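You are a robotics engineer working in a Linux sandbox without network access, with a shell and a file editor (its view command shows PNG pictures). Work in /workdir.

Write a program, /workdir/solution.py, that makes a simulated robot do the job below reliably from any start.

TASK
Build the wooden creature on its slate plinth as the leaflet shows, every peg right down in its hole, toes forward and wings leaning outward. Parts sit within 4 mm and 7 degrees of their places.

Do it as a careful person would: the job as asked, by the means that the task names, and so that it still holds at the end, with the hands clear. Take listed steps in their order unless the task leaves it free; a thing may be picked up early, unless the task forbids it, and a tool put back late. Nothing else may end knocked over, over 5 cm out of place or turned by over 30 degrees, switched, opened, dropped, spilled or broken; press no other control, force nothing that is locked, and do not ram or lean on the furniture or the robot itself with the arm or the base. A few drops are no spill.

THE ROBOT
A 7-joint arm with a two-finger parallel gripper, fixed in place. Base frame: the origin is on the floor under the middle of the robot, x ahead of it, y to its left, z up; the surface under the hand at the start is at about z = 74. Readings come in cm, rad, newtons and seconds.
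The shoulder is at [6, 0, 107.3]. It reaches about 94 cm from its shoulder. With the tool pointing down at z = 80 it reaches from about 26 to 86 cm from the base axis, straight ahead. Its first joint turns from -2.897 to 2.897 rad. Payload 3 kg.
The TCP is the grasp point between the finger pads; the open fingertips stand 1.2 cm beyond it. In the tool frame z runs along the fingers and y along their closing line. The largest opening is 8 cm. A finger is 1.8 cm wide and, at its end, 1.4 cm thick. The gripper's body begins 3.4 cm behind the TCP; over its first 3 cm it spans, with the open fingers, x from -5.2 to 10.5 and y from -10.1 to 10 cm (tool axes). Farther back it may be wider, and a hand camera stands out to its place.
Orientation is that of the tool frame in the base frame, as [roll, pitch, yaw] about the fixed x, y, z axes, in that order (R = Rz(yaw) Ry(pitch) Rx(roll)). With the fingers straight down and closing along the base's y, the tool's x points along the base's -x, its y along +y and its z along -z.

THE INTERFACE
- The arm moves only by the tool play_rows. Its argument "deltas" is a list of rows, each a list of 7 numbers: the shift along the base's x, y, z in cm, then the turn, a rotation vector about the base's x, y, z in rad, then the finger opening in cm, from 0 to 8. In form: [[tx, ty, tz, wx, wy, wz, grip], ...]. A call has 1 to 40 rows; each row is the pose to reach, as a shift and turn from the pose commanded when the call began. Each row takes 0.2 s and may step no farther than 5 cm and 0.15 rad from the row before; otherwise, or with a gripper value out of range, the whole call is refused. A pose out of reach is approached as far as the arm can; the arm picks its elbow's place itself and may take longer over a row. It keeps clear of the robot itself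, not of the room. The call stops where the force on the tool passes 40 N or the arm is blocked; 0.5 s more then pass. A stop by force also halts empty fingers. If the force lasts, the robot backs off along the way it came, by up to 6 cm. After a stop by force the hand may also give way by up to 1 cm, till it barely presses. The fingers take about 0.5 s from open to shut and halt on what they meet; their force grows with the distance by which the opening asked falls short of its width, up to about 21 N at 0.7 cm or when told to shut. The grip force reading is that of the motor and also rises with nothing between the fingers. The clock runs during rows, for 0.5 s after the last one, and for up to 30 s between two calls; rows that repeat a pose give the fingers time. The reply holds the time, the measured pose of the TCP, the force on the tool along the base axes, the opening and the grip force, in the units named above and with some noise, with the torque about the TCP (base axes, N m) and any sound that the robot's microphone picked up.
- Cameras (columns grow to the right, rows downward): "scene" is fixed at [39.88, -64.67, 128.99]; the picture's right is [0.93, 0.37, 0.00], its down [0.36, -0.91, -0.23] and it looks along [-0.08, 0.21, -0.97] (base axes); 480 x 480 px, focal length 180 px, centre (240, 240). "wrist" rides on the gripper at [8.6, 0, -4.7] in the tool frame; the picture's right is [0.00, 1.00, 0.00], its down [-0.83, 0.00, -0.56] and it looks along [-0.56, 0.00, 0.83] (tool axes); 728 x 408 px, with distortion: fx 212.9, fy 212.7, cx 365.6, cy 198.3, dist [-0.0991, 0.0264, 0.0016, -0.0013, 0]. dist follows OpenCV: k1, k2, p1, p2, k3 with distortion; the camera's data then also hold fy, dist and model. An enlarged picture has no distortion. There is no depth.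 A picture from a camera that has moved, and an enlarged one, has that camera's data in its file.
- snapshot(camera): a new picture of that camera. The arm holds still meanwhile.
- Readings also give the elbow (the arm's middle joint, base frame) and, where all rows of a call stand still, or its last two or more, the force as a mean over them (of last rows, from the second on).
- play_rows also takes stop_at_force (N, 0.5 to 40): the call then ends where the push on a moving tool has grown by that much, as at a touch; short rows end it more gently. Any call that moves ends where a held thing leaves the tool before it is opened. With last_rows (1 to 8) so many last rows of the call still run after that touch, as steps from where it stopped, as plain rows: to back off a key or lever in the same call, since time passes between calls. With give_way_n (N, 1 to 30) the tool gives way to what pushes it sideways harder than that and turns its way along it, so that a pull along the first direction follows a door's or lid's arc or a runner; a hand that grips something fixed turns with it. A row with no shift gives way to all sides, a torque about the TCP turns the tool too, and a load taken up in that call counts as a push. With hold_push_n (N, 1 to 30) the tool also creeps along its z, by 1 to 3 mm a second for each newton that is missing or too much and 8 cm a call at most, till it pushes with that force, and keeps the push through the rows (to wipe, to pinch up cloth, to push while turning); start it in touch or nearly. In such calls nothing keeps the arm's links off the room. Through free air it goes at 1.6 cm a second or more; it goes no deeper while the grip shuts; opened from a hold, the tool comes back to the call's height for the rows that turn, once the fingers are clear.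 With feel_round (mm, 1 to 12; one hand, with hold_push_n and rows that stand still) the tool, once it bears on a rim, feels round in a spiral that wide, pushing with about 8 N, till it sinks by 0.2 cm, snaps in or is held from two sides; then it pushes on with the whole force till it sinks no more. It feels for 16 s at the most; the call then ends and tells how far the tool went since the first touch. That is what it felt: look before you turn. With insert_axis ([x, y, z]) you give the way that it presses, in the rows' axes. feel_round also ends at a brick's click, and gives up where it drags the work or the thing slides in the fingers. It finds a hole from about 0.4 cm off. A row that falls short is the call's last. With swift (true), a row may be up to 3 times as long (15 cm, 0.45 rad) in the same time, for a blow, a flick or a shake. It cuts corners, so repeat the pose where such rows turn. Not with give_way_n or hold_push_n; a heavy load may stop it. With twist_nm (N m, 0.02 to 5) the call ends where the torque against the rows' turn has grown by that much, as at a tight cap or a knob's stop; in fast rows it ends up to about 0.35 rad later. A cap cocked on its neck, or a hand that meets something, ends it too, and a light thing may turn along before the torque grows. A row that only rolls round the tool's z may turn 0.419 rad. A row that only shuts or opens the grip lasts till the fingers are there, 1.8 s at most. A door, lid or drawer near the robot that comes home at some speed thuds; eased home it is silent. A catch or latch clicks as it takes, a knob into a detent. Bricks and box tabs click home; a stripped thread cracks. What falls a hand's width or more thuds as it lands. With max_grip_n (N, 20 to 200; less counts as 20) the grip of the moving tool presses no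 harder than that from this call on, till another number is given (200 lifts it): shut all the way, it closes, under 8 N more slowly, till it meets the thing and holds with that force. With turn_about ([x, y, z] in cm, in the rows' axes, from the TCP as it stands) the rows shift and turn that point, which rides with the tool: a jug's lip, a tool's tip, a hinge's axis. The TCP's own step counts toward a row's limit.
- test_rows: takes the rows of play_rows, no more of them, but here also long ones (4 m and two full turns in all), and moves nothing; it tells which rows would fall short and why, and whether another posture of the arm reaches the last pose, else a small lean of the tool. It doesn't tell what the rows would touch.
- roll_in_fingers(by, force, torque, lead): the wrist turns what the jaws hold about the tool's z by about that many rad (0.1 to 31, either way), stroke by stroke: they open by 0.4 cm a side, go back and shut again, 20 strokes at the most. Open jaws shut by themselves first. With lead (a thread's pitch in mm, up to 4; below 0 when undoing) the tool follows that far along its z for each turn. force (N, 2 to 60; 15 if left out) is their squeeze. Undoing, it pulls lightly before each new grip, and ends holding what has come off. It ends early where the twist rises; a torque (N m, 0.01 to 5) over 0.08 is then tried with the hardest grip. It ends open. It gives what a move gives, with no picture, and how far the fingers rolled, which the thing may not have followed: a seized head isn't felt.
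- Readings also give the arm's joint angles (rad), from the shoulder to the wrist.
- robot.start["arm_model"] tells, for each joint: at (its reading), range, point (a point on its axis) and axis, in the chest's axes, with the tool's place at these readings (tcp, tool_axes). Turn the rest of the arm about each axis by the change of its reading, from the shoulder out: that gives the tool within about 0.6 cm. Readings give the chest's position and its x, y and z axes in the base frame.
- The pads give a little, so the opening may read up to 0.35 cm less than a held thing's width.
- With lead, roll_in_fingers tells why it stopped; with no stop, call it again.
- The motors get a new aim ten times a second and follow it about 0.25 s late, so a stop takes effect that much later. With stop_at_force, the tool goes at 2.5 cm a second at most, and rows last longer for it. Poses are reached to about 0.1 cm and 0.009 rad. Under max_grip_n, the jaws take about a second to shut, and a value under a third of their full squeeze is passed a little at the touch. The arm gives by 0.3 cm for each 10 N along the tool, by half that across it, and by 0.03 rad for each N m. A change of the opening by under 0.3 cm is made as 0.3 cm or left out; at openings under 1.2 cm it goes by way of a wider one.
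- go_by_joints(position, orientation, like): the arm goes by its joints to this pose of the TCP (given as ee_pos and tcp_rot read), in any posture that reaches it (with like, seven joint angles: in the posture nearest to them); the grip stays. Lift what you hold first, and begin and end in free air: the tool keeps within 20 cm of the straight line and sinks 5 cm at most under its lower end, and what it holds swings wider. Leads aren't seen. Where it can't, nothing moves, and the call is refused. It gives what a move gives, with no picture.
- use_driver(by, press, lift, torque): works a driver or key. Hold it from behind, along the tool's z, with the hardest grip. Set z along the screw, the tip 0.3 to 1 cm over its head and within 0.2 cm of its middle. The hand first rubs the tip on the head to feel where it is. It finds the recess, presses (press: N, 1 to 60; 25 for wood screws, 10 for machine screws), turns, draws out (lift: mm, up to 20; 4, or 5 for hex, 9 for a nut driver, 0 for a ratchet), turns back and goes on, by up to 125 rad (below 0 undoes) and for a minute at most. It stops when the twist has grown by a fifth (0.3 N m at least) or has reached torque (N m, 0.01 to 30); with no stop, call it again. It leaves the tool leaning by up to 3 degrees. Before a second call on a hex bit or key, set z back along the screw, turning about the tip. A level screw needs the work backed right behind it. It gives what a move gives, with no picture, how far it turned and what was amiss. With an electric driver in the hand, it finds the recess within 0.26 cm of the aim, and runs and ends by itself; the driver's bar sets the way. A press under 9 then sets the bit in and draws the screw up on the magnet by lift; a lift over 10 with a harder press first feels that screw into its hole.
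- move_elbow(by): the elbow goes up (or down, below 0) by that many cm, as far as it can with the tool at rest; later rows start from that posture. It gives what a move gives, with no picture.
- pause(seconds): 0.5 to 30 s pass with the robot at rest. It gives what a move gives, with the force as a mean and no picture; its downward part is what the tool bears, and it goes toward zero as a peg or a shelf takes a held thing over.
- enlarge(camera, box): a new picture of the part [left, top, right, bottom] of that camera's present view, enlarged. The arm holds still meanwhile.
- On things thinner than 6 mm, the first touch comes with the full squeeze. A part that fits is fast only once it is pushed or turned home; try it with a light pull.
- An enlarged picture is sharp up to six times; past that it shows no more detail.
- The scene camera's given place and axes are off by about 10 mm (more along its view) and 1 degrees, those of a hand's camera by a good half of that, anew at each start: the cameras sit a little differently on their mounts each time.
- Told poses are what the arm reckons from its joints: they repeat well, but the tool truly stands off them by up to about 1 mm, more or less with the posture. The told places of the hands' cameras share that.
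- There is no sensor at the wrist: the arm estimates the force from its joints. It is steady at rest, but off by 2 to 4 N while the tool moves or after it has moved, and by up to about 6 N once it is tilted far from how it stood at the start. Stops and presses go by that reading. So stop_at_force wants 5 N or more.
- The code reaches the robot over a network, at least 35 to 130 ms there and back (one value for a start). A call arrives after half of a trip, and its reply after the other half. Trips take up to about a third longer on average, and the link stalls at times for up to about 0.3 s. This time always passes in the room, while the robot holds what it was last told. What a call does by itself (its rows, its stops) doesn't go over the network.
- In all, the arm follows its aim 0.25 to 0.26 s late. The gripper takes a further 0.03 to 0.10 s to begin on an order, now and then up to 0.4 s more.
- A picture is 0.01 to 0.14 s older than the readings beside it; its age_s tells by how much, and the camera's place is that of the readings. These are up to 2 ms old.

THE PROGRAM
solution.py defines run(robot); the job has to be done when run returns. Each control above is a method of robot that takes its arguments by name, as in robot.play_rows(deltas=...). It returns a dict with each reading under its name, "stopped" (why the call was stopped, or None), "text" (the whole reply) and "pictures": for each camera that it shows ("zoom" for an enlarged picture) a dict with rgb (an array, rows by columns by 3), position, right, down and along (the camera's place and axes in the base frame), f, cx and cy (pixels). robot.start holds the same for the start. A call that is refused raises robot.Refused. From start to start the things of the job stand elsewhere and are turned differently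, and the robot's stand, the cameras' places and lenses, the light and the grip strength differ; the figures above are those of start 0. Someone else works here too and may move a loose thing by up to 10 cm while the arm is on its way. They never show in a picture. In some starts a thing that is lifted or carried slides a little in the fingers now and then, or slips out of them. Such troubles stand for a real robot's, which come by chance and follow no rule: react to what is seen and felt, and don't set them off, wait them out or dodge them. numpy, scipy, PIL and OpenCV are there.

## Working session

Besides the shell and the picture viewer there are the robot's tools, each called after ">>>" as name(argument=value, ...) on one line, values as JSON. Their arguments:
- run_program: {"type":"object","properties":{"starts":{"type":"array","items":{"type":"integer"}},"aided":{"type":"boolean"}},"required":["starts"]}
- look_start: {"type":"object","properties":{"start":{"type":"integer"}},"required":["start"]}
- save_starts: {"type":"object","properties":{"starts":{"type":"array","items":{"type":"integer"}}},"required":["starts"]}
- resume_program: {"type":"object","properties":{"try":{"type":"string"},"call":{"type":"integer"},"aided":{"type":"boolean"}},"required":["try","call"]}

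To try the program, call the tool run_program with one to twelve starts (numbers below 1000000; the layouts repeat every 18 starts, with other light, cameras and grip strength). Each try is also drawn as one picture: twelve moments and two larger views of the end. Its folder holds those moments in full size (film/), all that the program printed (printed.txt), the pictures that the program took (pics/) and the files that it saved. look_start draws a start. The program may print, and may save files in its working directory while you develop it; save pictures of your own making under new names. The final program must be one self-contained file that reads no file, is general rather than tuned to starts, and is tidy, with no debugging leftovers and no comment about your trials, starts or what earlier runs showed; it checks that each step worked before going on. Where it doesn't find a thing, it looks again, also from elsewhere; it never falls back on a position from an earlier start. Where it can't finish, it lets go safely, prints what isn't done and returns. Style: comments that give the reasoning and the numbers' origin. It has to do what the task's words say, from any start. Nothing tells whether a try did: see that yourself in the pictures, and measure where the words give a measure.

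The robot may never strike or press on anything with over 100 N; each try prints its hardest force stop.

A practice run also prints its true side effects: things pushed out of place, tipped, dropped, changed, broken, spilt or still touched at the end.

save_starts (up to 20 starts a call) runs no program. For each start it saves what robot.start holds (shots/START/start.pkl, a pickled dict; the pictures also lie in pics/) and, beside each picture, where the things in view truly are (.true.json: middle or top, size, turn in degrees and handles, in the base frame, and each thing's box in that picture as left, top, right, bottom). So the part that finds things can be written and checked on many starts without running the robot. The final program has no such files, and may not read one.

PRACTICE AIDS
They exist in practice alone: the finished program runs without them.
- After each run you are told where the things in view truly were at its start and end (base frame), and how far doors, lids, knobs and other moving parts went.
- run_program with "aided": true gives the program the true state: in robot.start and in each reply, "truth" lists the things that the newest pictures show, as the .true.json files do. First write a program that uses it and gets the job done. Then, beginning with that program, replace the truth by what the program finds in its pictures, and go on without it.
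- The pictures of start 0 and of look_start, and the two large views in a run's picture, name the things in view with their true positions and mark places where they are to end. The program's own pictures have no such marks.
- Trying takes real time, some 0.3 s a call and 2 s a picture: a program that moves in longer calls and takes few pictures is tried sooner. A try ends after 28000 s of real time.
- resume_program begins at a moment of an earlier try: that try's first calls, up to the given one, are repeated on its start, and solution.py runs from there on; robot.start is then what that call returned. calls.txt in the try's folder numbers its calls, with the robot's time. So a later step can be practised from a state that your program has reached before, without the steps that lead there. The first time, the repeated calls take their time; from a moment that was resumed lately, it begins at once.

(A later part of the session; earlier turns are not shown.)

```bash
cd /workdir && cat dev/src/30_vision.py
```

```text
# ---------------------------------------------------------------------------- pictures

def ramp(x, low, high):
    return np.clip((x - low) / (high - low), 0, 1)


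def tint(rgb):
    """Redness, blueness and lightness of colours that are scaled so that the grey mat reads 100."""
    r, g, b = np.moveaxis(np.log(np.maximum(rgb, 0) + 10), -1, 0)
    return r - g, b - g, (r + g + b) / 3 - np.log(110)


def likeness(colour, rgb):
    """From 0 to 1, how much pixels look like a paint. The ramps lie between the paints' measured tints."""
    red, blue, light = tint(rgb)
    if colour == "teal":
        return ramp(-red, 0.2, 0.45)
    if colour == "purple":
        return ramp(blue, 0.15, 0.35) * ramp(red, 0.03, 0.15)
    if colour == "yellow":
        return ramp(-blue, 0.6, 0.85) * ramp(-red, -0.42, -0.3)
    if colour == "orange":
        return ramp(red - blue, 0.95, 1.25) * ramp(red, 0.3, 0.42) * ramp(-blue - 0.7 * red, 0.0, 0.2)
    if colour == "red":
        return ramp(red, 0.65, 0.9)
    if colour in ("peg", "holder"):
        return ramp(red - blue, 0.15, 0.35) * ramp(-red, -0.9, -0.7) * ramp(-blue, 0.0, 0.1)
    if colour == "cream":
        return ramp(red - blue, 0.05, 0.14) * ramp(-red, -0.3, -0.2) * ramp(-blue, 0.0, 0.06)
    if colour == "grey":
        return ramp(-np.hypot(red, blue), -0.22, -0.1)
    return np.ones_like(light)


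class View:
    """A picture as an ideal pinhole camera would have taken it, and that camera's pose."""

    def __init__(self, picture, mount=np.eye(4), grey=(130, 130, 130), blockers=()):
        self.f, self.centre = picture["f"], np.array([picture["cx"], picture["cy"]]) - 0.5
        self.raw = picture["rgb"]
        if picture.get("dist") is not None:
            lens = np.array([[self.f, 0, self.centre[0]], [0, picture["fy"], self.centre[1]], [0, 0, 1]])
            ideal = lens.copy()
            ideal[1, 1] = self.f
            self.raw = cv2.undistort(self.raw, lens, np.asarray(picture["dist"], float), None, ideal)
        self.size = np.array(self.raw.shape[1::-1])
        axes = Rotation.from_matrix(np.c_[picture["right"], picture["down"], picture["along"]]).as_matrix()
        self.told = pose(picture["position"], axes)
        self.T = self.told @ mount
        self.blockers = list(blockers)      # the gripper, and what it holds
        self.balance(grey)

    def balance(self, grey):
        self.rgb = cv2.GaussianBlur(self.raw.astype(np.float32), (0, 0), 0.7) * (100 / np.float32(grey))
        self.masks = {}

    def project(self, points, T=None):
        """Pixels and depths."""
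        T = self.T if T is None else T
        local = (points - T[:3, 3]) @ T[:3, :3]
        depth = np.maximum(local[..., 2], 0.5)
        return self.centre + self.f * local[..., :2] / depth[..., None], depth

    def on_level(self, pixels, z):
        ray = np.insert((np.asarray(pixels) - self.centre) / self.f, 2, 1, axis=-1) @ self.T[:3, :3].T
        return self.T[:3, 3] + ray * ((z - self.T[2, 3]) / np.minimum(ray[..., 2:], -1e-3))

    def shows(self, pixels, border=2):
        return np.all((pixels > border) & (pixels < self.size - 1 - border), axis=-1)

    def sample(self, pixels, image=None):
        pixels = pixels.astype(np.float32)
        return cv2.remap(self.rgb if image is None else image, pixels[..., 0], pixels[..., 1],
                         cv2.INTER_LINEAR, borderMode=cv2.BORDER_REPLICATE)

    def mask(self, colour):
        if colour not in self.masks:
            like = likeness(colour, self.rgb)
            if colour == "cream":   # its hue is nearly the table's, but it holds more blue than what is around it
                size = int(2.2 * self.f / (self.T[2, 3] - TABLE)) | 1
                blue = cv2.GaussianBlur(np.log(self.rgb[..., 2] + 10), (0, 0), 1)
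                like *= ramp(cv2.morphologyEx(blue, cv2.MORPH_TOPHAT, np.ones((size, size))), 0.07, 0.17)
            self.masks[colour] = like.astype(np.float32)
        return self.masks[colour]

    def outlines(self, shape, T):
        """The pieces' outlines in the picture, with their colours."""
        return [(cv2.convexHull(self.project(carry(T, corners))[0].astype(np.float32))[:, 0], colour)
                for corners, colour in shape.pieces]

    def covered(self, things, margin=0, pegs=True):
        """The pixels that these things take up."""
        image = np.zeros(self.raw.shape[:2], np.uint8)
        for thing in things:
            for outline, colour in self.outlines(thing.shape, thing.T):
                if pegs or colour != "peg":
                    cv2.fillConvexPoly(image, np.round(outline).astype(np.int32), 1)
        return cv2.dilate(image, np.ones((2 * margin + 1,) * 2)) > 0


# ---------------------------------------------------------------------------- fitting models to edges

def in_the_way(view, shape, T, others):
    """Those of the other things that may hide a part of the shape."""
    eye, middle = view.T[:3, 3], carry(T, shape.middle)
    sight = middle - eye
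    return [other for other in [*view.blockers, *others] if np.linalg.norm(
        other.middle - eye - sight * np.clip((other.middle - eye) @ sight / (sight @ sight), 0, 1)
    ) < shape.radius + other.shape.radius]


def visible_edges(view, shape, T, others=()):
    """The edge samples that the view should show: their numbers, their places, and the way outward."""
    s = shape.samples
    eye = carry(inverse(T), view.T[:3, 3])
    sight = unit(eye - s["at"])
    f1, f2 = (s["n1"] * sight).sum(1), (s["n2"] * sight).sum(1)
    outline = s["kind"] == Shape.OUTLINE
    k = np.flatnonzero(np.where(outline, f1 * f2 < 0, f1 > 0.2) & (np.abs((s["along"] * sight).sum(1)) < 0.95))
    k = k[view.shows(view.project(carry(T, s["at"][k]))[0], 6)]
    k = k[~shape.hides(eye, s["at"][k])]
    n1, n2, kind = s["n1"][k], s["n2"][k], s["kind"][k, None]
    out = unit(np.cross(s["along"][k], sight[k]))
    out *= np.sign((out * np.where(kind == Shape.OUTLINE, n1 + n2, n2)).sum(1))[:, None]
    # A rounded edge stands back from the sharp one by its radius times this.
    back = ((n1 + n2) * out).sum(1) / np.maximum(1 + (n1 * n2).sum(1), 0.3) - 1
    at = s["at"][k] - out * (s["rounding"][k] * np.maximum(back, 0))[:, None]
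    clear = np.ones(len(k), bool)
    for other in in_the_way(view, shape, T, others):
        into = inverse(other.T)
        clear &= ~other.shape.hides(carry(into, view.T[:3, 3]), carry(into @ T, at + 0.3 * sight[k]), -0.03)
    return k[clear], at[clear], out[clear]


def match_edges(view, shape, T, reach, others=()):
    """Searches across each visible edge, up to reach cm either way, for its image.

    Gives the samples' numbers and own places, the pixels found, the search directions and weights.
    """
    k, at, out = visible_edges(view, shape, T, others)
    if len(k) == 0:
        return k, at, np.zeros((0, 2)), np.zeros((0, 2)), np.zeros(0)
    s = shape.samples
    u, depth = view.project(carry(T, at))
    along = unit(view.project(carry(T, at + 0.01 * s["along"][k]))[0] - u)
    normal = np.c_[along[:, 1], -along[:, 0]]
    normal *= np.sign((normal * (view.project(carry(T, at + 0.01 * out))[0] - u)).sum(1))[:, None]
    span = max(reach * view.f / np.median(depth), 1.5)
    step = max(0.75, span / 16)
    half = int(np.ceil(span / step))
    offsets = np.arange(-half - 4, half + 5) * step
    line = u[:, None] + offsets[None, :, None] * normal[:, None]
    rgb = sum(view.sample(line + t * along[:, None]) for t in (-1.5, 0, 1.5)) / 3
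    red, blue, light = tint(rgb)

    def jump(x, d):
        return x[:, 4 + d:x.shape[1] - 4 + d] - x[:, 4 - d:x.shape[1] - 4 - d]

    kind, colour = s["kind"][k, None], s["colour"][k]
    # Shadows change lightness alone, so along outlines a change of hue counts for more.
    strength = np.where(kind == Shape.RIM, np.maximum(-jump(light, 2), 0),
                        np.sqrt(jump(red, 2) ** 2 + jump(blue, 2) ** 2 + 0.3 * jump(light, 2) ** 2))
    like = np.ones(light.shape)
    for c in set(colour):
        like[colour == c] = likeness(c, rgb[colour == c])
    painted = (colour != "any")[:, None] & (kind != Shape.RIM)
    fits = np.where(painted, (0.1 + 0.9 * like[:, :-8]) * (1 - 0.65 * like[:, 8:]), 0.5)
    score = strength / (strength + 0.12) * fits
    best = (score * np.exp(-0.4 * (offsets[4:-4] / span) ** 2) * (1 + 0.1 * np.log(strength + 0.01))).argmax(1)
    # Blur mixes the two sides' colours, so the edge lies at the centre of the change in plain RGB.
    rows = np.arange(len(k))[:, None]
    near = rgb[rows, best[:, None] + np.arange(9)]
    slope = np.maximum((np.diff(near, axis=1) * unit(near[:, 6] - near[:, 2])[:, None]).sum(2), 0) ** 2
    slope *= np.exp(-0.5 * ((np.arange(8) - 3.5) / 2.5) ** 2)
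    found = offsets[best + 4] + step * (slope @ (np.arange(8) - 3.5)) / (slope.sum(1) + 1e-6)
    return k, at, u + found[:, None] * normal, normal, ramp(score[rows[:, 0], best], 0.05, 0.3)


def fit(shape, T, views, others=(), reaches=(0.5, 0.3, 0.15, 0.1), spread=(1, 1, 1, 0.3, 0.3, 0.3), prior=None,
        frame=None):
    """Moves a model until its edges lie on those of the views; gives its pose and the share that agrees.

    spread says how far it may be from the prior pose: shifts of the frame's origin and turns about
    it, in the frame's axes (if left out, the model's middle with the base's axes).
    """
    prior = T if prior is None else prior
    frame = pose(carry(prior, shape.middle)) if frame is None else frame
    axes, pivot = frame[:3, :3], carry(inverse(prior), frame[:3, 3])
    stiffness = 1 / np.square(spread)
    agree = 0.0
    for reach in reaches:
        matches = [(v, *match_edges(v, shape, T, reach, others)[1:]) for v in views]
        if sum(len(m[1]) for m in matches) < 10:
            return T, 0.0
        for _ in range(5):
            rows, errors, weights, pixels = [], [], [], []
            for view, at, found, normal, weight in matches:
                X = carry(T, at)
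                u, depth = view.project(X)
                g = np.c_[normal, -(normal * (u - view.centre)).sum(1) / view.f] @ view.T[:3, :3].T
                rows.append(np.c_[g @ axes, np.cross(X - carry(T, pivot), g) @ axes])
                errors.append((normal * (found - u)).sum(1) * depth / view.f)
                weights.append(weight)
                pixels.append(depth / view.f)
            J, e, w = np.vstack(rows), np.concatenate(errors), np.concatenate(weights)
            # Neighbouring samples share their errors, so each counts as good to 0.7 mm only.
            robust = w / (1 + (e / max(0.3 * reach, 0.03)) ** 2) ** 2 / 0.07 ** 2
            gone = np.r_[(carry(T, pivot) - frame[:3, 3]) @ axes, turn_vector(T[:3, :3] @ prior[:3, :3].T) @ axes]
            x = np.linalg.solve(J.T @ (robust[:, None] * J) + np.diag(stiffness), J.T @ (robust * e) - stiffness * gone)
            T = shifted(turned_about(T, turn(axes @ x[3:]), carry(T, pivot)), axes @ x[:3])
        agree = float(np.mean((w > 0.3) & (np.abs(e) < 0.045 + 0.5 * np.concatenate(pixels))))
    return T, agree


def paint_share(shape, T, views, others):
    """How much of the shape's painted outline has its colour; three quarters count as all."""
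    shares = []
    for view in views:
        inside = view.covered([Thing(shape, T)], pegs=False) & ~view.covered(
            [other for other in in_the_way(view, shape, T, others) if other.shape.name != "holder"
             and view.project(other.middle)[1] < view.project(carry(T, shape.middle))[1]])
        paint = view.mask(shape.colour) + (view.mask("orange") if shape is TAIL else 0)
        shares.append(paint[inside])
    shares = np.concatenate(shares)
    return min(1, shares.sum() / max(len(shares), 1) / (0.5 if shape in (NECK, HORN) else 0.75))


def overlap(a, b):
    """Whether a good part of one thing lies inside the other."""
    for one, other in ((a, b), (b, a)):
        if np.linalg.norm(one.middle - other.middle) < one.shape.radius + other.shape.radius:
            points = carry(inverse(other.T) @ one.T, one.shape.skin(0.4))
            if np.mean(np.any([(points @ p[:, :3].T + p[:, 3]).max(1) < 0.15 for p in other.shape.planes], 0)) > 0.2:
                return True
    return False


# ---------------------------------------------------------------------------- finding things

def best_match(features, templates, angles):
    """Slides turned templates over feature maps of the same scale; gives score, row, column and angle.

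    Each template is a function of the template's own x and y in cells; its weights add up to zero.
    """
    best = (-np.inf, 0, 0, 0)
    for angle in angles:
        score = sum(cv2.filter2D(feature.astype(np.float32), -1, template(angle).astype(np.float32))
                    for feature, template in zip(features, templates))
        best = max(best, (score.max(), *np.unravel_index(score.argmax(), score.shape), angle))
    return best


def contrast(inside, around, cell, half):
    """A template that takes the mean over some rectangles less the mean over the rest of others."""
    grid = np.stack(np.meshgrid(*[np.arange(-round(half / cell), round(half / cell) + 1) * cell] * 2, indexing="ij"), -1)

    def template(angle):
        x, y = np.moveaxis(grid @ turn(angle * EZ)[:2, :2], -1, 0)
        first, second = (np.any([(x > a) & (x < b) & (y > c) & (y < d) for a, b, c, d in boxes], 0)
                         for boxes in (inside, around))
        return first / first.sum() - (second & ~first) / (second & ~first).sum()
    return template


def from_above(view, T, cell, half):
    """The picture laid onto the level square around T; gives its tints and the cells' places."""
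    steps = np.arange(-half, half + cell / 2, cell)
    places = carry(T, np.stack(np.broadcast_arrays(steps[:, None], steps, 0.0), -1))
    pixels, depth = view.project(places)
    seen = view.shows(pixels) & (depth > 1)
    return [np.where(seen, t, np.median(t[seen]) if seen.any() else 0) for t in tint(view.sample(pixels))], places


def find_board(view):
    """The mat is less warm in hue than the table around it and has teal things on it; the plinth is darker."""
    (red, blue, light), places = from_above(view, pose((40, 0, MAT)), 1.0, 90)
    mat, plinth = (*BOARD_X, *BOARD_Y), (-8.5, 8.5, -4.8, 4.8)
    middling = ramp(blue - red - np.median(blue - red), 0.08, 0.25) * ramp(np.median(light) - light, -0.7, -0.4)
    dark = np.minimum(cv2.medianBlur(light.astype(np.float32), 5) - cv2.blur(light, (25, 25)), 0).clip(-0.3)
    score, i, j, angle = best_match((middling + 4 * ramp(-red, 0.25, 0.45), -dark),
                                    (contrast([mat], [(-43, 43, -25, 13)], 1.0, 50),
                                     contrast([plinth], [(-12, 12, -9, 7.5)], 1.0, 50)), np.radians(np.arange(0, 360, 3)))
    return pose(places[i, j], turn(angle * EZ)), score


def find_plinth(view, near, within):
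    """Looks for the four dark holes, up to some cm from where they are expected."""
    (_, _, light), places = from_above(view, near, 0.15, within + 6)
    holes = [(x - l / 2, x + l / 2, y - 0.54, y + 0.54) for x, l in ((4, 1.08), (-3.4, 1.68)) for y in (-1.5, 1.5)]
    dark = np.minimum(cv2.morphologyEx(light, cv2.MORPH_BLACKHAT, np.ones((15, 15))), 0.5)
    score, i, j, angle = best_match([dark], [contrast(holes, [(-6, 6.5, -3.3, 3.3)], 0.15, 7.5)], np.arange(-7, 8) * 0.035)
    return pose(places[i, j], near[:3, :3] @ turn(angle * EZ)), score


def calibrate(views, plinth, mount, reach):
    """The camera's true mount and the plinth's pose that together explain all views of the plinth."""
    matches = [match_edges(view, PLINTH, T, reach, others)[1:] for view, T, others in views]

    def unpack(x):
        return pose(x[:3], turn(x[3:6])), pose(x[6:9], turn(x[9] * EZ))

    def misfit(x):
        mount, plinth = unpack(x)
        errors = []
        for (view, _, _), (at, found, normal, weight) in zip(views, matches):
            pixels, depth = view.project(carry(plinth, at), view.told @ mount)
            errors.append(((found - pixels) * normal).sum(1) * depth / view.f * weight)
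        # Weak priors: the mount is off by about 6 mm and 0.6 degrees, and the plinth stands on the mat.
        return np.concatenate([*errors, 0.1 * x[:3], 6 * x[3:6], [3 * (x[8] - MAT - PLINTH_HEIGHT)]])

    start = np.r_[mount[:3, 3], turn_vector(mount[:3, :3]), plinth[:3, 3], heading(plinth)]
    rough = least_squares(misfit, start, loss="soft_l1", f_scale=0.2).x
    return unpack(least_squares(misfit, rough, loss="cauchy", f_scale=0.06).x)


def silhouette_guesses(view, shape, spot, floor, rests):
    """Poses of the shape near the spot whose outline matches the paint there, the best first, with scores."""
    centre, depth = view.project(spot)
    scale = 6 * depth / view.f                      # 6 pixels to the cm are enough for this
    half = int(6 * (1.5 * shape.radius + 2))
    crop = np.array([[scale, 0, half - scale * centre[0]], [0, scale, half - scale * centre[1]]])
    paint = view.mask(shape.colour) + (view.mask("orange") if shape is TAIL else 0)
    paint, peg = (cv2.warpAffine(cv2.blur(mask, (max(1, round(1 / scale)),) * 2), crop, (2 * half + 1,) * 2)
                  for mask in (paint, view.mask("peg")))
    guesses = []
    for down in rests:
        lying = turn_onto(down, -EZ)
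        best = []
        for yaw in np.arange(24) * np.pi / 12:
            R = turn(yaw * EZ) @ lying
            T = pose(spot - R @ shape.middle, R)
            T[2, 3] += floor - carry(T, shape.corners)[:, 2].min()
            outlines = [(outline * scale, colour) for outline, colour in view.outlines(shape, T)]
            corners = np.vstack([outline for outline, _ in outlines])
            corner, size = corners.min(0) - 4, np.ceil(np.ptp(corners, axis=0)).astype(int) + 9
            if size.max() > 2 * half:
                continue
            image = np.zeros(size[::-1], np.uint8)
            for outline, colour in sorted(outlines, key=lambda o: o[1] != "peg"):
                cv2.fillConvexPoly(image, np.round(16 * (outline - corner)).astype(np.int32), 1 + (colour != "peg"), shift=4)
            inside, pegs = image == 2, image == 1
            ring = (cv2.dilate(image, np.ones((7, 7))) > 0) & ~inside
            score = cv2.matchTemplate(paint, np.float32(inside / inside.sum() - ring / ring.sum()), cv2.TM_CCORR)
            if pegs.sum() > 10:
                score += 0.15 * (cv2.matchTemplate(peg, np.float32(pegs / pegs.sum()), cv2.TM_CCORR) - 0.7)
            _, top, _, place = cv2.minMaxLoc(score)
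            middle = carry(T, shape.middle)
            moved = view.project(middle)[0] + (np.array(place) - crop[:, 2] - corner) / scale
            best.append((top, shifted(T, view.on_level(moved, middle[2]) - middle)))
        guesses += [g for g, before, after in zip(best, best[-1:] + best, best[1:] + best[:1])
                    if g[0] >= max(before[0], after[0])]
    return sorted(guesses, key=lambda g: -g[0])
```

```bash
cd /workdir && cat dev/src/40_planning.py dev/src/50_arm.py
```

```text
# ---------------------------------------------------------------------------- room to move

class Heights:
    """How high things stand on and around the board, widened by several margins.

    The hand always comes from above, so all that is under a thing's top counts as taken.
    """
    CELL, LOW, SIZE = 0.125, np.array([-70.0, -55.0]), np.array([1120, 880])
    MARGINS = np.array([0.1, 0.25, 0.5, 0.9, 1.5, 2.2])
    UPWARD = 0.7                # heights are better known than places, so they get less of the margin

    def __init__(self, board, things, under=None):
        self.board, self.into = board, inverse(board)
        if under is None:
            self.layers = np.zeros((len(self.MARGINS), *self.SIZE), np.float32)
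            self.layers += (TABLE - MAT + self.UPWARD * self.MARGINS)[:, None, None]
        else:
            self.layers = under.layers.copy()
        for thing in things:
            for (corners, _), planes in zip(thing.shape.pieces, thing.shape.planes):
                T = self.into @ thing.T
                self._add(carry(T, corners), planes @ inverse(T))

    def plus(self, things):
        return Heights(self.board, things, self)

    def _add(self, corners, planes):
        low, high = (np.clip((v - self.LOW) / self.CELL, 0, self.SIZE).astype(int)
                     for v in (corners.min(0)[:2] - 2.5, corners.max(0)[:2] + 2.5))
        if np.any(high <= low):
            return
        x, y = (self.LOW[i] + (np.arange(low[i], high[i]) + 0.5) * self.CELL for i in (0, 1))
        top, bottom = np.full((len(x), len(y)), corners[:, 2].max()), -np.inf
        for a, b, c, d in planes:
            z = -(a * x[:, None] + b * y + d - 0.01) / (c if abs(c) > 1e-4 else 1e-4)
            top, bottom = (np.minimum(top, z), bottom) if c > -1e-4 else (top, np.maximum(bottom, z))
        top = np.where((top > bottom) & (top > corners[:, 2].min()), top, -99).astype(np.float32)
        for layer, margin in zip(self.layers, self.MARGINS):
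            disc = cv2.getStructuringElement(cv2.MORPH_ELLIPSE, (2 * round(margin / self.CELL) + 1,) * 2)
            patch = layer[low[0]:high[0], low[1]:high[1]]
            np.maximum(patch, cv2.dilate(top, disc) + self.UPWARD * margin, out=patch)

    def _cells(self, local):
        index = np.clip(((local[..., :2] - self.LOW) / self.CELL).astype(int), 0, self.SIZE - 1)
        return index[..., 0] * self.SIZE[1] + index[..., 1]

    def top(self, points, layer=0):
        """The height of what stands at these places, or within that layer's margin of them."""
        cells = self._cells(carry(self.into, points))
        return self.layers[layer].ravel()[cells] - self.UPWARD * self.MARGINS[layer] + self.board[2, 3]

    def room(self, poses, points):
        """For each pose, the widest margin that all the points keep; 0 if they keep none."""
        poses = self.into @ np.asarray(poses)
        local = points @ poses[:, :3, :3].transpose(0, 2, 1) + poses[:, None, :3, 3]
        cells, room, free = self._cells(local), np.zeros(len(poses)), np.arange(len(poses))
        for layer, margin in zip(self.layers, self.MARGINS):
            free = free[(local[free, :, 2] > layer.ravel()[cells[free]]).all(1)]
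            room[free] = margin
        return room

    def gripper_room(self, poses, opening):
        """The hand's body is sampled coarsely, so 0.4 cm of its margin do not count."""
        fingers = np.vstack([carry(F, FINGER.skin(0.4)) for F in finger_poses(opening)])
        room = self.room(poses, fingers)
        free = np.flatnonzero(room)
        room[free] = np.clip(self.room(np.asarray(poses)[free], HAND.skin(1.2)) - 0.4, 0, room[free])
        return room


class Kinematics:
    """The arm's model, to tell beforehand how well it reaches a pose."""
    SHOULDER = np.array([6.0, 0.0, 107.3])

    def __init__(self, start):
        model, axes, chest = start["arm_model"], np.array(start["chest axes"]).T, np.array(start["chest position"])
        self.at, (self.low, self.high) = np.array(model["at"]), np.array(model["range"]).T.copy()
        self.low[3] = 0.45      # here the elbow is stretched; beyond, it would bend the other way
        self.points, self.axes = np.array(model["point"]) @ axes.T + chest, unit(np.array(model["axis"]) @ axes.T)
        self.tool = pose(axes @ model["tcp"] + chest, Rotation.from_matrix(axes @ np.array(model["tool_axes"]).T).as_matrix())
        self.cross = np.array([np.cross(np.eye(3), axis) for axis in self.axes])

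    def forward(self, q):
        """For many postures: the tool's place and axes, and the joints' points and axes."""
        R, t, points, axes = np.tile(np.eye(3), (len(q), 1, 1)), np.zeros((len(q), 3)), [], []
        for point, axis, K, angle in zip(self.points, self.axes, self.cross, (q - self.at).T[..., None, None]):
            points.append(R @ point + t)
            axes.append(R @ axis)
            R = R @ (np.eye(3) + np.sin(angle) * K + (1 - np.cos(angle)) * (K @ K))
            t = points[-1] - R @ point
        return R @ self.tool[:3, 3] + t, R @ self.tool[:3, :3], np.stack(points, 1), np.stack(axes, 1)

    def solve(self, poses, q, steps=30):
        """Damped least squares from the postures q; gives postures and their strain, infinite where they miss."""
        for step in range(steps + 1):
            p, R, points, axes = self.forward(q)
            turns = turn_vector(poses[:, :3, :3] @ R.transpose(0, 2, 1))
            error = np.c_[(poses[:, :3, 3] - p) / 30, turns][..., None]     # 30 cm count as much as a radian
            if step == steps:
                break
            J = np.concatenate([np.cross(axes, p[:, None] - points) / 30, axes], 2).transpose(0, 2, 1)
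            ease = 0.8 * (np.maximum(0, self.low + 0.45 - q) - np.maximum(0, q - self.high + 0.45))
            ease[:, 2] -= 0.1 * q[:, 2]
            ease = ease[..., None] * (step < steps - 4)
            JT = J.transpose(0, 2, 1)
            move = (JT @ np.linalg.solve(J @ JT + 1e-3 * np.eye(6), error - J @ ease) + ease)[..., 0]
            move *= 0.5 / np.maximum(np.abs(move).max(1), 0.5)[:, None]
            q = np.clip(q + move, self.low + 0.1, self.high - 0.1)
        tight = np.maximum(0, 0.5 - np.minimum(q - self.low, self.high - q))
        strain = 6 * (tight ** 2).sum(1) + 0.3 * q[:, 2] ** 2 + 0.12 * q[:, 4] ** 2
        return q, np.where(np.linalg.norm(error[..., 0], axis=1) < 0.005, strain, np.inf)

    def links_clear(self, q, heights):
        """Whether forearm and wrist, taken as balls of 7 cm, stay above things."""
        points = self.forward(q)[2]
        balls = np.stack([points[:, 4], (points[:, 3] + points[:, 4]) / 2, (points[:, 4] + points[:, 6]) / 2], 1)
        rim = balls[:, :, None] + np.vstack([circle(5, -5, n=6), circle(7, 0, n=6), -7 * EZ])
        return (rim[..., 2] > heights.top(rim, -1) + 0.5).all((1, 2))

    def reach(self, poses, heights):
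        """The easiest posture for each pose, out of five ways to set the wrist, and its strain."""
        poses, wrists = np.asarray(poses), np.array([(0, 0.9), (1.3, 0.9), (-1.3, 0.9), (2.4, 0.6), (-2.4, 0.6)])
        many, (twist, bend) = np.repeat(poses, len(wrists), 0), np.tile(wrists, (len(poses), 1)).T
        swing = 0.3 * np.sign(twist)
        azimuth = np.arctan2(many[:, 1, 3], many[:, 0, 3] - self.SHOULDER[0])
        middle = (self.low[6] + self.high[6]) / 2
        q = np.c_[azimuth + swing, 0 * swing + 0.5, -swing, 0 * swing + 1.7, twist, bend, 0 * swing + middle]
        _, R, _, axes = self.forward(q)
        q[:, 6] += (turn_vector(many[:, :3, :3] @ R.transpose(0, 2, 1)) * axes[:, 6]).sum(1).clip(-2.6, 2.6)
        q, strain = self.solve(many, q)
        strain = np.where(self.links_clear(q, heights), strain, np.inf).reshape(len(poses), -1)
        return q.reshape(len(poses), -1, 7)[np.arange(len(poses)), strain.argmin(1)], strain.min(1)


# ---------------------------------------------------------------------------- grasps

GAP = 0.3                       # each finger passes a part by at least this much


class Grasps:
    """All the ways to hold a part: the tool's poses in the part's frame, with widths and costs."""

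    def __init__(self, shape):
        skin, found = shape.skin(0.12), []
        for pinch, (centre, line, cost) in enumerate(shape.pinches):
            across = (skin - centre) @ line
            near = np.linalg.norm(np.cross(skin - centre, line), axis=1) < 0.35
            low, high = across[near].min(), across[near].max()
            centre, width = centre + line * (low + high) / 2, high - low
            first = unit(np.cross(line, np.cross(line, EZ if abs(line[2]) < 0.9 else EY)))
            for step in range(48):
                approach = turn(line * step * np.pi / 24) @ first
                for side in (1, -1):
                    T = pose(centre, np.c_[np.cross(side * line, approach), side * line, approach])
                    found += [(T @ pose(shift), width, cost + poor, pinch, (pinch, step, side))
                              for shift, poor in self._pad_places(carry(inverse(T), skin), width)]
        poses, widths, costs, pinches, ways = zip(*found)
        self.poses, self.widths, self.pinches = np.array(poses), np.array(widths), np.array(pinches)
        self.ways = np.unique(ways, axis=0, return_inverse=True)[1].ravel()     # grasps that differ by a shift only
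        # A push on the peg tries to turn the part about the closing line, which only friction resists.
        lever = np.abs((np.cross(self.poses[:, :3, 3], EZ) * self.poses[:, :3, 1]).sum(1))
        self.costs, self.levers = np.array(costs), lever

    @staticmethod
    def _pad_places(skin, width):
        """For each depth of grip, the best sideways place of the pads, and how poor their hold is there."""
        x, y, z = skin.T
        out = np.abs(y) - width / 2
        faces = [skin[(out > -0.09) & (side * y > 0)] for side in (1, -1)]
        proud, wide, high = skin[out > 0.07], skin[out > GAP - 0.1], skin[z < -2.9 + 0.3]
        for dz in (0.0, -0.35, -0.6, -0.85, -1.1):
            best = None
            for dx in (0, 0.3, -0.3, 0.6, -0.6):
                def under_pad(points, margin, back=PAD_Z[0]):
                    return ((np.abs(points[:, 0] - dx) < PAD_X + margin) & (points[:, 2] - dz < PAD_Z[1] + margin)
                            & (points[:, 2] - dz > back - margin))
                rise, aside = dz - high[:, 2], high[:, 0] - dx
                if (under_pad(proud, 0.08).any() or under_pad(wide, 0.08, -9).any()
                        or np.any((rise > 2.9) & (np.abs(aside) < 2.5) | (rise > 3.8) & (aside > -5.7))):
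                    continue
                # The pads' corners count less: there the hold depends on how well the part was located.
                area = min(under_pad(f, 0).sum() + under_pad(f, -0.2).sum() for f in faces) * 0.12 ** 2 / 2
                poor = 0.5 / max(area, 1e-3) + 0.3 * np.hypot(dx, dz + 0.35)
                if area > 0.2 and (best is None or poor < best[1]):
                    best = (dx, 0, dz), poor
            if best:
                yield best


grasps_of = functools.lru_cache(maxsize=None)(Grasps)


class Station:
    """A pose of a part, where it is or is to be, with the cost of each grasp there."""

    def __init__(self, shape, T, heights, kinematics, into=None, among=None):
        """into is the thing that takes the part's peg here; among are the grasps that matter."""
        self.T, self.into, grasps = T, into, grasps_of(shape)
        # A horn is round, so it can be taken, and set in, turned any way about its axis.
        spins = [pose(R=turn(EZ * a)) for a in np.arange(24 if shape is HORN else 1) * np.pi / 12]
        tools = np.stack([T @ spin @ grasps.poses for spin in spins])
        tilt = np.arccos(np.clip(-tools[..., 2, 2], -1, 1))
        roll = np.abs(tools[..., 2, 1])
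        costs = np.where((tilt < 1.2) & (roll < 0.55), 0.6 * tilt ** 2 + 2 * roll ** 2, np.inf)
        if among is not None:
            costs[:, ~among] = np.inf
        for width in np.unique(grasps.widths):
            chosen = np.nonzero(np.isfinite(costs) & (grasps.widths == width))
            room = np.full(len(chosen[0]), np.inf)
            for back in (0, 1.5, 4):
                free = room > 0
                backed = tools[chosen][free] @ pose((0, 0, -back))
                room[free] = np.minimum(room[free], heights.gripper_room(backed, width + 2 * GAP))
            costs[chosen] += np.where(room > 0, 0.1 / np.maximum(room, 0.01), np.inf)
        spin, grasp = np.nonzero(np.isfinite(costs))
        if len(grasp):
            _, first, same = np.unique(spin * len(grasps.ways) + grasps.ways[grasp], return_index=True, return_inverse=True)
            lifted = tools[spin[first], grasp[first]].copy()
            lifted[:, 2, 3] += 1.5
            costs[spin, grasp] += kinematics.reach(lifted, heights)[1][same]
        self.tools, self.costs = tools[costs.argmin(0), np.arange(costs.shape[1])], costs.min(0)


def best_grasp(shape, here, there):
    """The cheapest grasp that suits both stations: its cost and its number."""
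    grasps = grasps_of(shape)
    costs = grasps.costs + here.costs + there.costs + (0.3 * grasps.levers if there.into else 0)
    return costs.min(), costs.argmin()


# ---------------------------------------------------------------------------- moving the arm

DOWN = np.diag([-1.0, 1.0, -1.0])       # fingers down; the wrist camera is on the robot's side and looks outward


def radial(point):
    return np.arctan2(point[1], point[0] - Kinematics.SHOULDER[0])


def glide(A, B, extra=0):
    """The straight way between two poses, as a function of its share; extra adds full turns of the wrist."""
    swing = turn_onto(A[:3, 2], B[:3, 2])
    roll = turn_vector(A[:3, :3].T @ swing.T @ B[:3, :3])[2]
    roll -= 2 * np.pi * np.sign(roll) * extra
    swing = turn_vector(swing)

    def way(t):
        return pose(A[:3, 3] + t * (B[:3, 3] - A[:3, 3]), turn(t * swing) @ A[:3, :3] @ turn(t * roll * EZ))
    way.length, way.angle = apart(A, B)[0], np.hypot(np.linalg.norm(swing), roll)
    return way


def stepped(ways, length, angle, eased=False):
    """Poses along the ways, no farther apart than length and angle."""
    poses = []
    for way in ways:
        n = int(np.ceil(max(way.length / length, way.angle / angle) * (1.25 if eased else 1)))
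        t = np.arange(1, n + 1) / max(n, 1)
        poses += map(way, t - np.sin(2 * np.pi * t) / (8 * np.pi) if eased else t)
        poses += [way(1)] * (eased and n > 0)       # the arm lags, so it would cut the corner without this
    return poses


class Arm:
    def __init__(self, robot):
        self.robot, self.kinematics = robot, Kinematics(robot.start)
        self.grip = min(robot.start["opening"], 8)
        self.load = None        # what is held: a Thing whose pose is in the tool frame
        self.note(robot.start)

    def note(self, reply):
        self.T = pose(reply["ee_pos"], Rotation.from_euler("xyz", reply["tcp_rot"]).as_matrix())
        self.q, self.force = np.array(reply["joint angles"]), np.array(reply["wrist_force"])
        self.opening, self.stopped = reply["opening"], reply["stopped"]

    def rows(self, poses):
        """Rows count from the measured pose, so that each call makes up for what the last fell short by."""
        return [[*map(float, P[:3, 3] - self.T[:3, 3]), *map(float, turn_vector(P[:3, :3] @ self.T[:3, :3].T)),
                 float(self.grip)] for P in poses]

    def play(self, poses, **options):
        """Goes through the poses; tells whether it got to the end without a stop."""
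        while poses:
            count = next((k for k, P in enumerate(poses) if k == 40 or apart(P, self.T)[1] > 2.8), len(poses))
            self.note(self.robot.play_rows(deltas=self.rows(poses[:count]), **options))
            if self.stopped or apart(self.T, poses[count - 1])[0] > 1:
                return False
            poses = poses[count:]
        return True

    def move(self, T, step=2.0, **options):
        return self.play(stepped([glide(self.T, T)], step, 0.1) or [T], **options)

    def settle(self, T):
        """Takes out the last fraction of a millimetre."""
        for _ in range(3):
            distance, angle = apart(self.T, T)
            if distance < 0.03 and angle < 0.004 or not self.move(T):
                break

        self.grip = np.clip(opening, 0, 8)
        self.play([self.T] * 2)

    def room(self, poses, heights):
        room = heights.gripper_room(poses, self.opening if self.load else max(self.grip, self.opening))
        if self.load:
            room = np.minimum(room, heights.room(poses, carry(self.load.T, self.load.shape.skin(0.4))))
        return room

    def ways_to(self, goal, heights, extra):
        """Up, across and down, no higher than needed; None if there is no clear way."""
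        start = self.T
        ends = self.room([start, goal], heights).min()
        for rise in (0, 2, 4, 7, 10, 14, 19, 25):
            z = min(start[2, 3], goal[2, 3]) + rise
            corners = [shifted(T, EZ * max(0, z - T[2, 3])) for T in (start, goal)]
            ways = [glide(start, corners[0]), glide(*corners, extra), glide(corners[1], goal)]
            if self.room([corners[0]] + stepped(ways[1:2], 1.5, 0.1), heights).min() >= (1.5 if rise else np.clip(ends, 0.5, 1.5)):
                return ways
        return None

    def strain_after(self, poses, heights):
        """Follows the poses with the arm's model; infinite if it gets stuck or a link would touch."""
        q, strain = self.q[None], np.zeros(1)
        for P in poses:
            q, strain = self.kinematics.solve(P[None], q, 8)
            if not np.isfinite(strain[0]) or not self.kinematics.links_clear(q, heights)[0]:
                return np.inf
        return strain[0]

    def in_reach(self, poses):
        """The robot's own verdict; it chooses the elbow's place, so it may differ from the model's."""
        poses = poses[::-1][::len(poses) // 38 + 1][::-1]
        return not poses or "fall short" not in self.robot.test_rows(deltas=self.rows(poses))["text"]

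    def go_by_rows(self, goal, heights, then=()):
        """Tries the wrist's turn both ways round; then are poses that have to be in reach afterwards."""
        options = []
        for extra in (0, 1):
            ways = self.ways_to(goal, heights, extra)
            if ways and ways[1].angle < 5.8:
                poses = stepped(ways + [glide(A, B) for A, B in zip([goal, *then], then)], 8, 0.4)
                strain = self.strain_after(poses, heights)
                options.append((min(strain, 9) + 0.2 * ways[1].angle, ways, poses))
                if strain < 0.5:
                    break
        for _, ways, poses in sorted(options, key=lambda option: option[0]):
            if self.in_reach(poses):
                if not self.play(stepped(ways, 3.0 if self.load else 4.5, 0.14, eased=True)):
                    raise Trouble(f"the arm was stopped on its way ({self.stopped})")
                return True
        return False

    def travel(self, goal, heights, then=()):
        """Goes to the goal, if need be by way of a change of posture high above the things."""
        if self.go_by_rows(goal, heights, then):
            return
        # Going by the joints may stray 20 cm sideways and 5 cm down, so it is done high up and near the robot.
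        def aloft(T):
            return [pose(Kinematics.SHOULDER + radius * level(radial(T[:3, 3])), T[:3, :3]) for radius in (55, 45, 65)]

        if not any(self.go_by_rows(T, heights) for T in aloft(self.T)):
            raise Trouble("there is no way up")
        posture = self.kinematics.reach([[goal, *then][-1]], heights)[0]
        for T in aloft(goal):
            like = self.kinematics.solve(T[None], posture)[0][0]
            try:
                self.note(self.robot.go_by_joints(position=T[:3, 3].tolist(), like=like.tolist(),
                                                  orientation=Rotation.from_matrix(T[:3, :3]).as_euler("xyz").tolist()))
            except self.robot.Refused:
                continue
            if self.go_by_rows(goal, heights, then):
                return
        raise Trouble("the arm finds no way there")

    def blockers(self):
        return [Thing(PALM, self.T)] + [Thing(FINGER, self.T @ F) for F in finger_poses(self.opening)]


class Camera:
    """The wrist camera, with its true mount and its colour balance."""

    def __init__(self, arm):
        self.arm, self.lens = arm, arm.robot.start["pictures"]["wrist"]
        self.told = inverse(arm.T) @ View(self.lens).told
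        self.mount, self.grey = np.eye(4), np.full(3, 130.0)

    def shoot(self, target, field):
        """An enlarged picture of field cm to all sides of the target."""
        lens, (height, width) = self.lens, self.lens["rgb"].shape[:2]
        x, y, depth = carry(inverse(self.arm.T @ self.told @ self.mount), target)
        off = np.array([x, y]) / depth
        off *= 1 + lens["dist"][0] * (off @ off) + lens["dist"][1] * (off @ off) ** 2
        half = np.clip(lens["f"] * field / depth, height / 12, height / 2) * np.array([width / height, 1])
        centre = np.clip(lens["f"] * off + (lens["cx"], lens["cy"]), half, (width, height) - half)
        reply = self.arm.robot.enlarge(camera="wrist", box=np.r_[centre - half, centre + half].round(1).tolist())
        return View(reply["pictures"]["zoom"], self.mount, self.grey, self.arm.blockers())

    def stand(self, target, sight, distance, R):
        """The tool's pose, turned as R, from which the camera sees the target along sight."""
        return pose(target - distance * sight - R @ (self.told @ self.mount)[:3, 3], R)

    def look(self, target, sight, distance, field, heights, turns=None):
        """Sees the target along sight, with as little turning as may be; None if it can't be done."""
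        if turns is None:
            turns = [self.arm.T[:3, :3]] + [turn((radial(target) + yaw) * EZ) @ turn(pitch * EY) @ DOWN
                                            for yaw in np.arange(-3, 5) * np.pi / 4 for pitch in (0, -0.35, 0.35)]
        seen = [sight @ R @ self.told[:3, :3] for R in turns]
        # The fingers fill the lower third of the picture.
        stands = [self.stand(target, sight, distance + more, R) for R, (x, y, z) in zip(turns, seen)
                  if abs(x) < 0.8 * z and -0.62 * z < y < 0.05 * z for more in (0, 4)]
        stands = [T for T, room in zip(stands, self.arm.room(stands, heights) if stands else ()) if room >= 1.5]
        if not stands:
            return None
        costs = self.arm.kinematics.reach(stands, heights)[1] + [
            0.8 * apart(T, self.arm.T)[1] + 0.1 * np.linalg.norm((T @ self.told)[:3, 3] - target) for T in stands]
        for k in np.argsort(costs)[:3]:
            try:
                if np.isfinite(costs[k]):
                    self.arm.travel(stands[k], heights)
                    return self.shoot(target, field)
            except Trouble:
                pass
        return None


def slanting(azimuth, tilt):
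    """A line of sight that leans from straight down toward the azimuth."""
    return np.sin(tilt) * level(azimuth) - np.cos(tilt) * EZ
```

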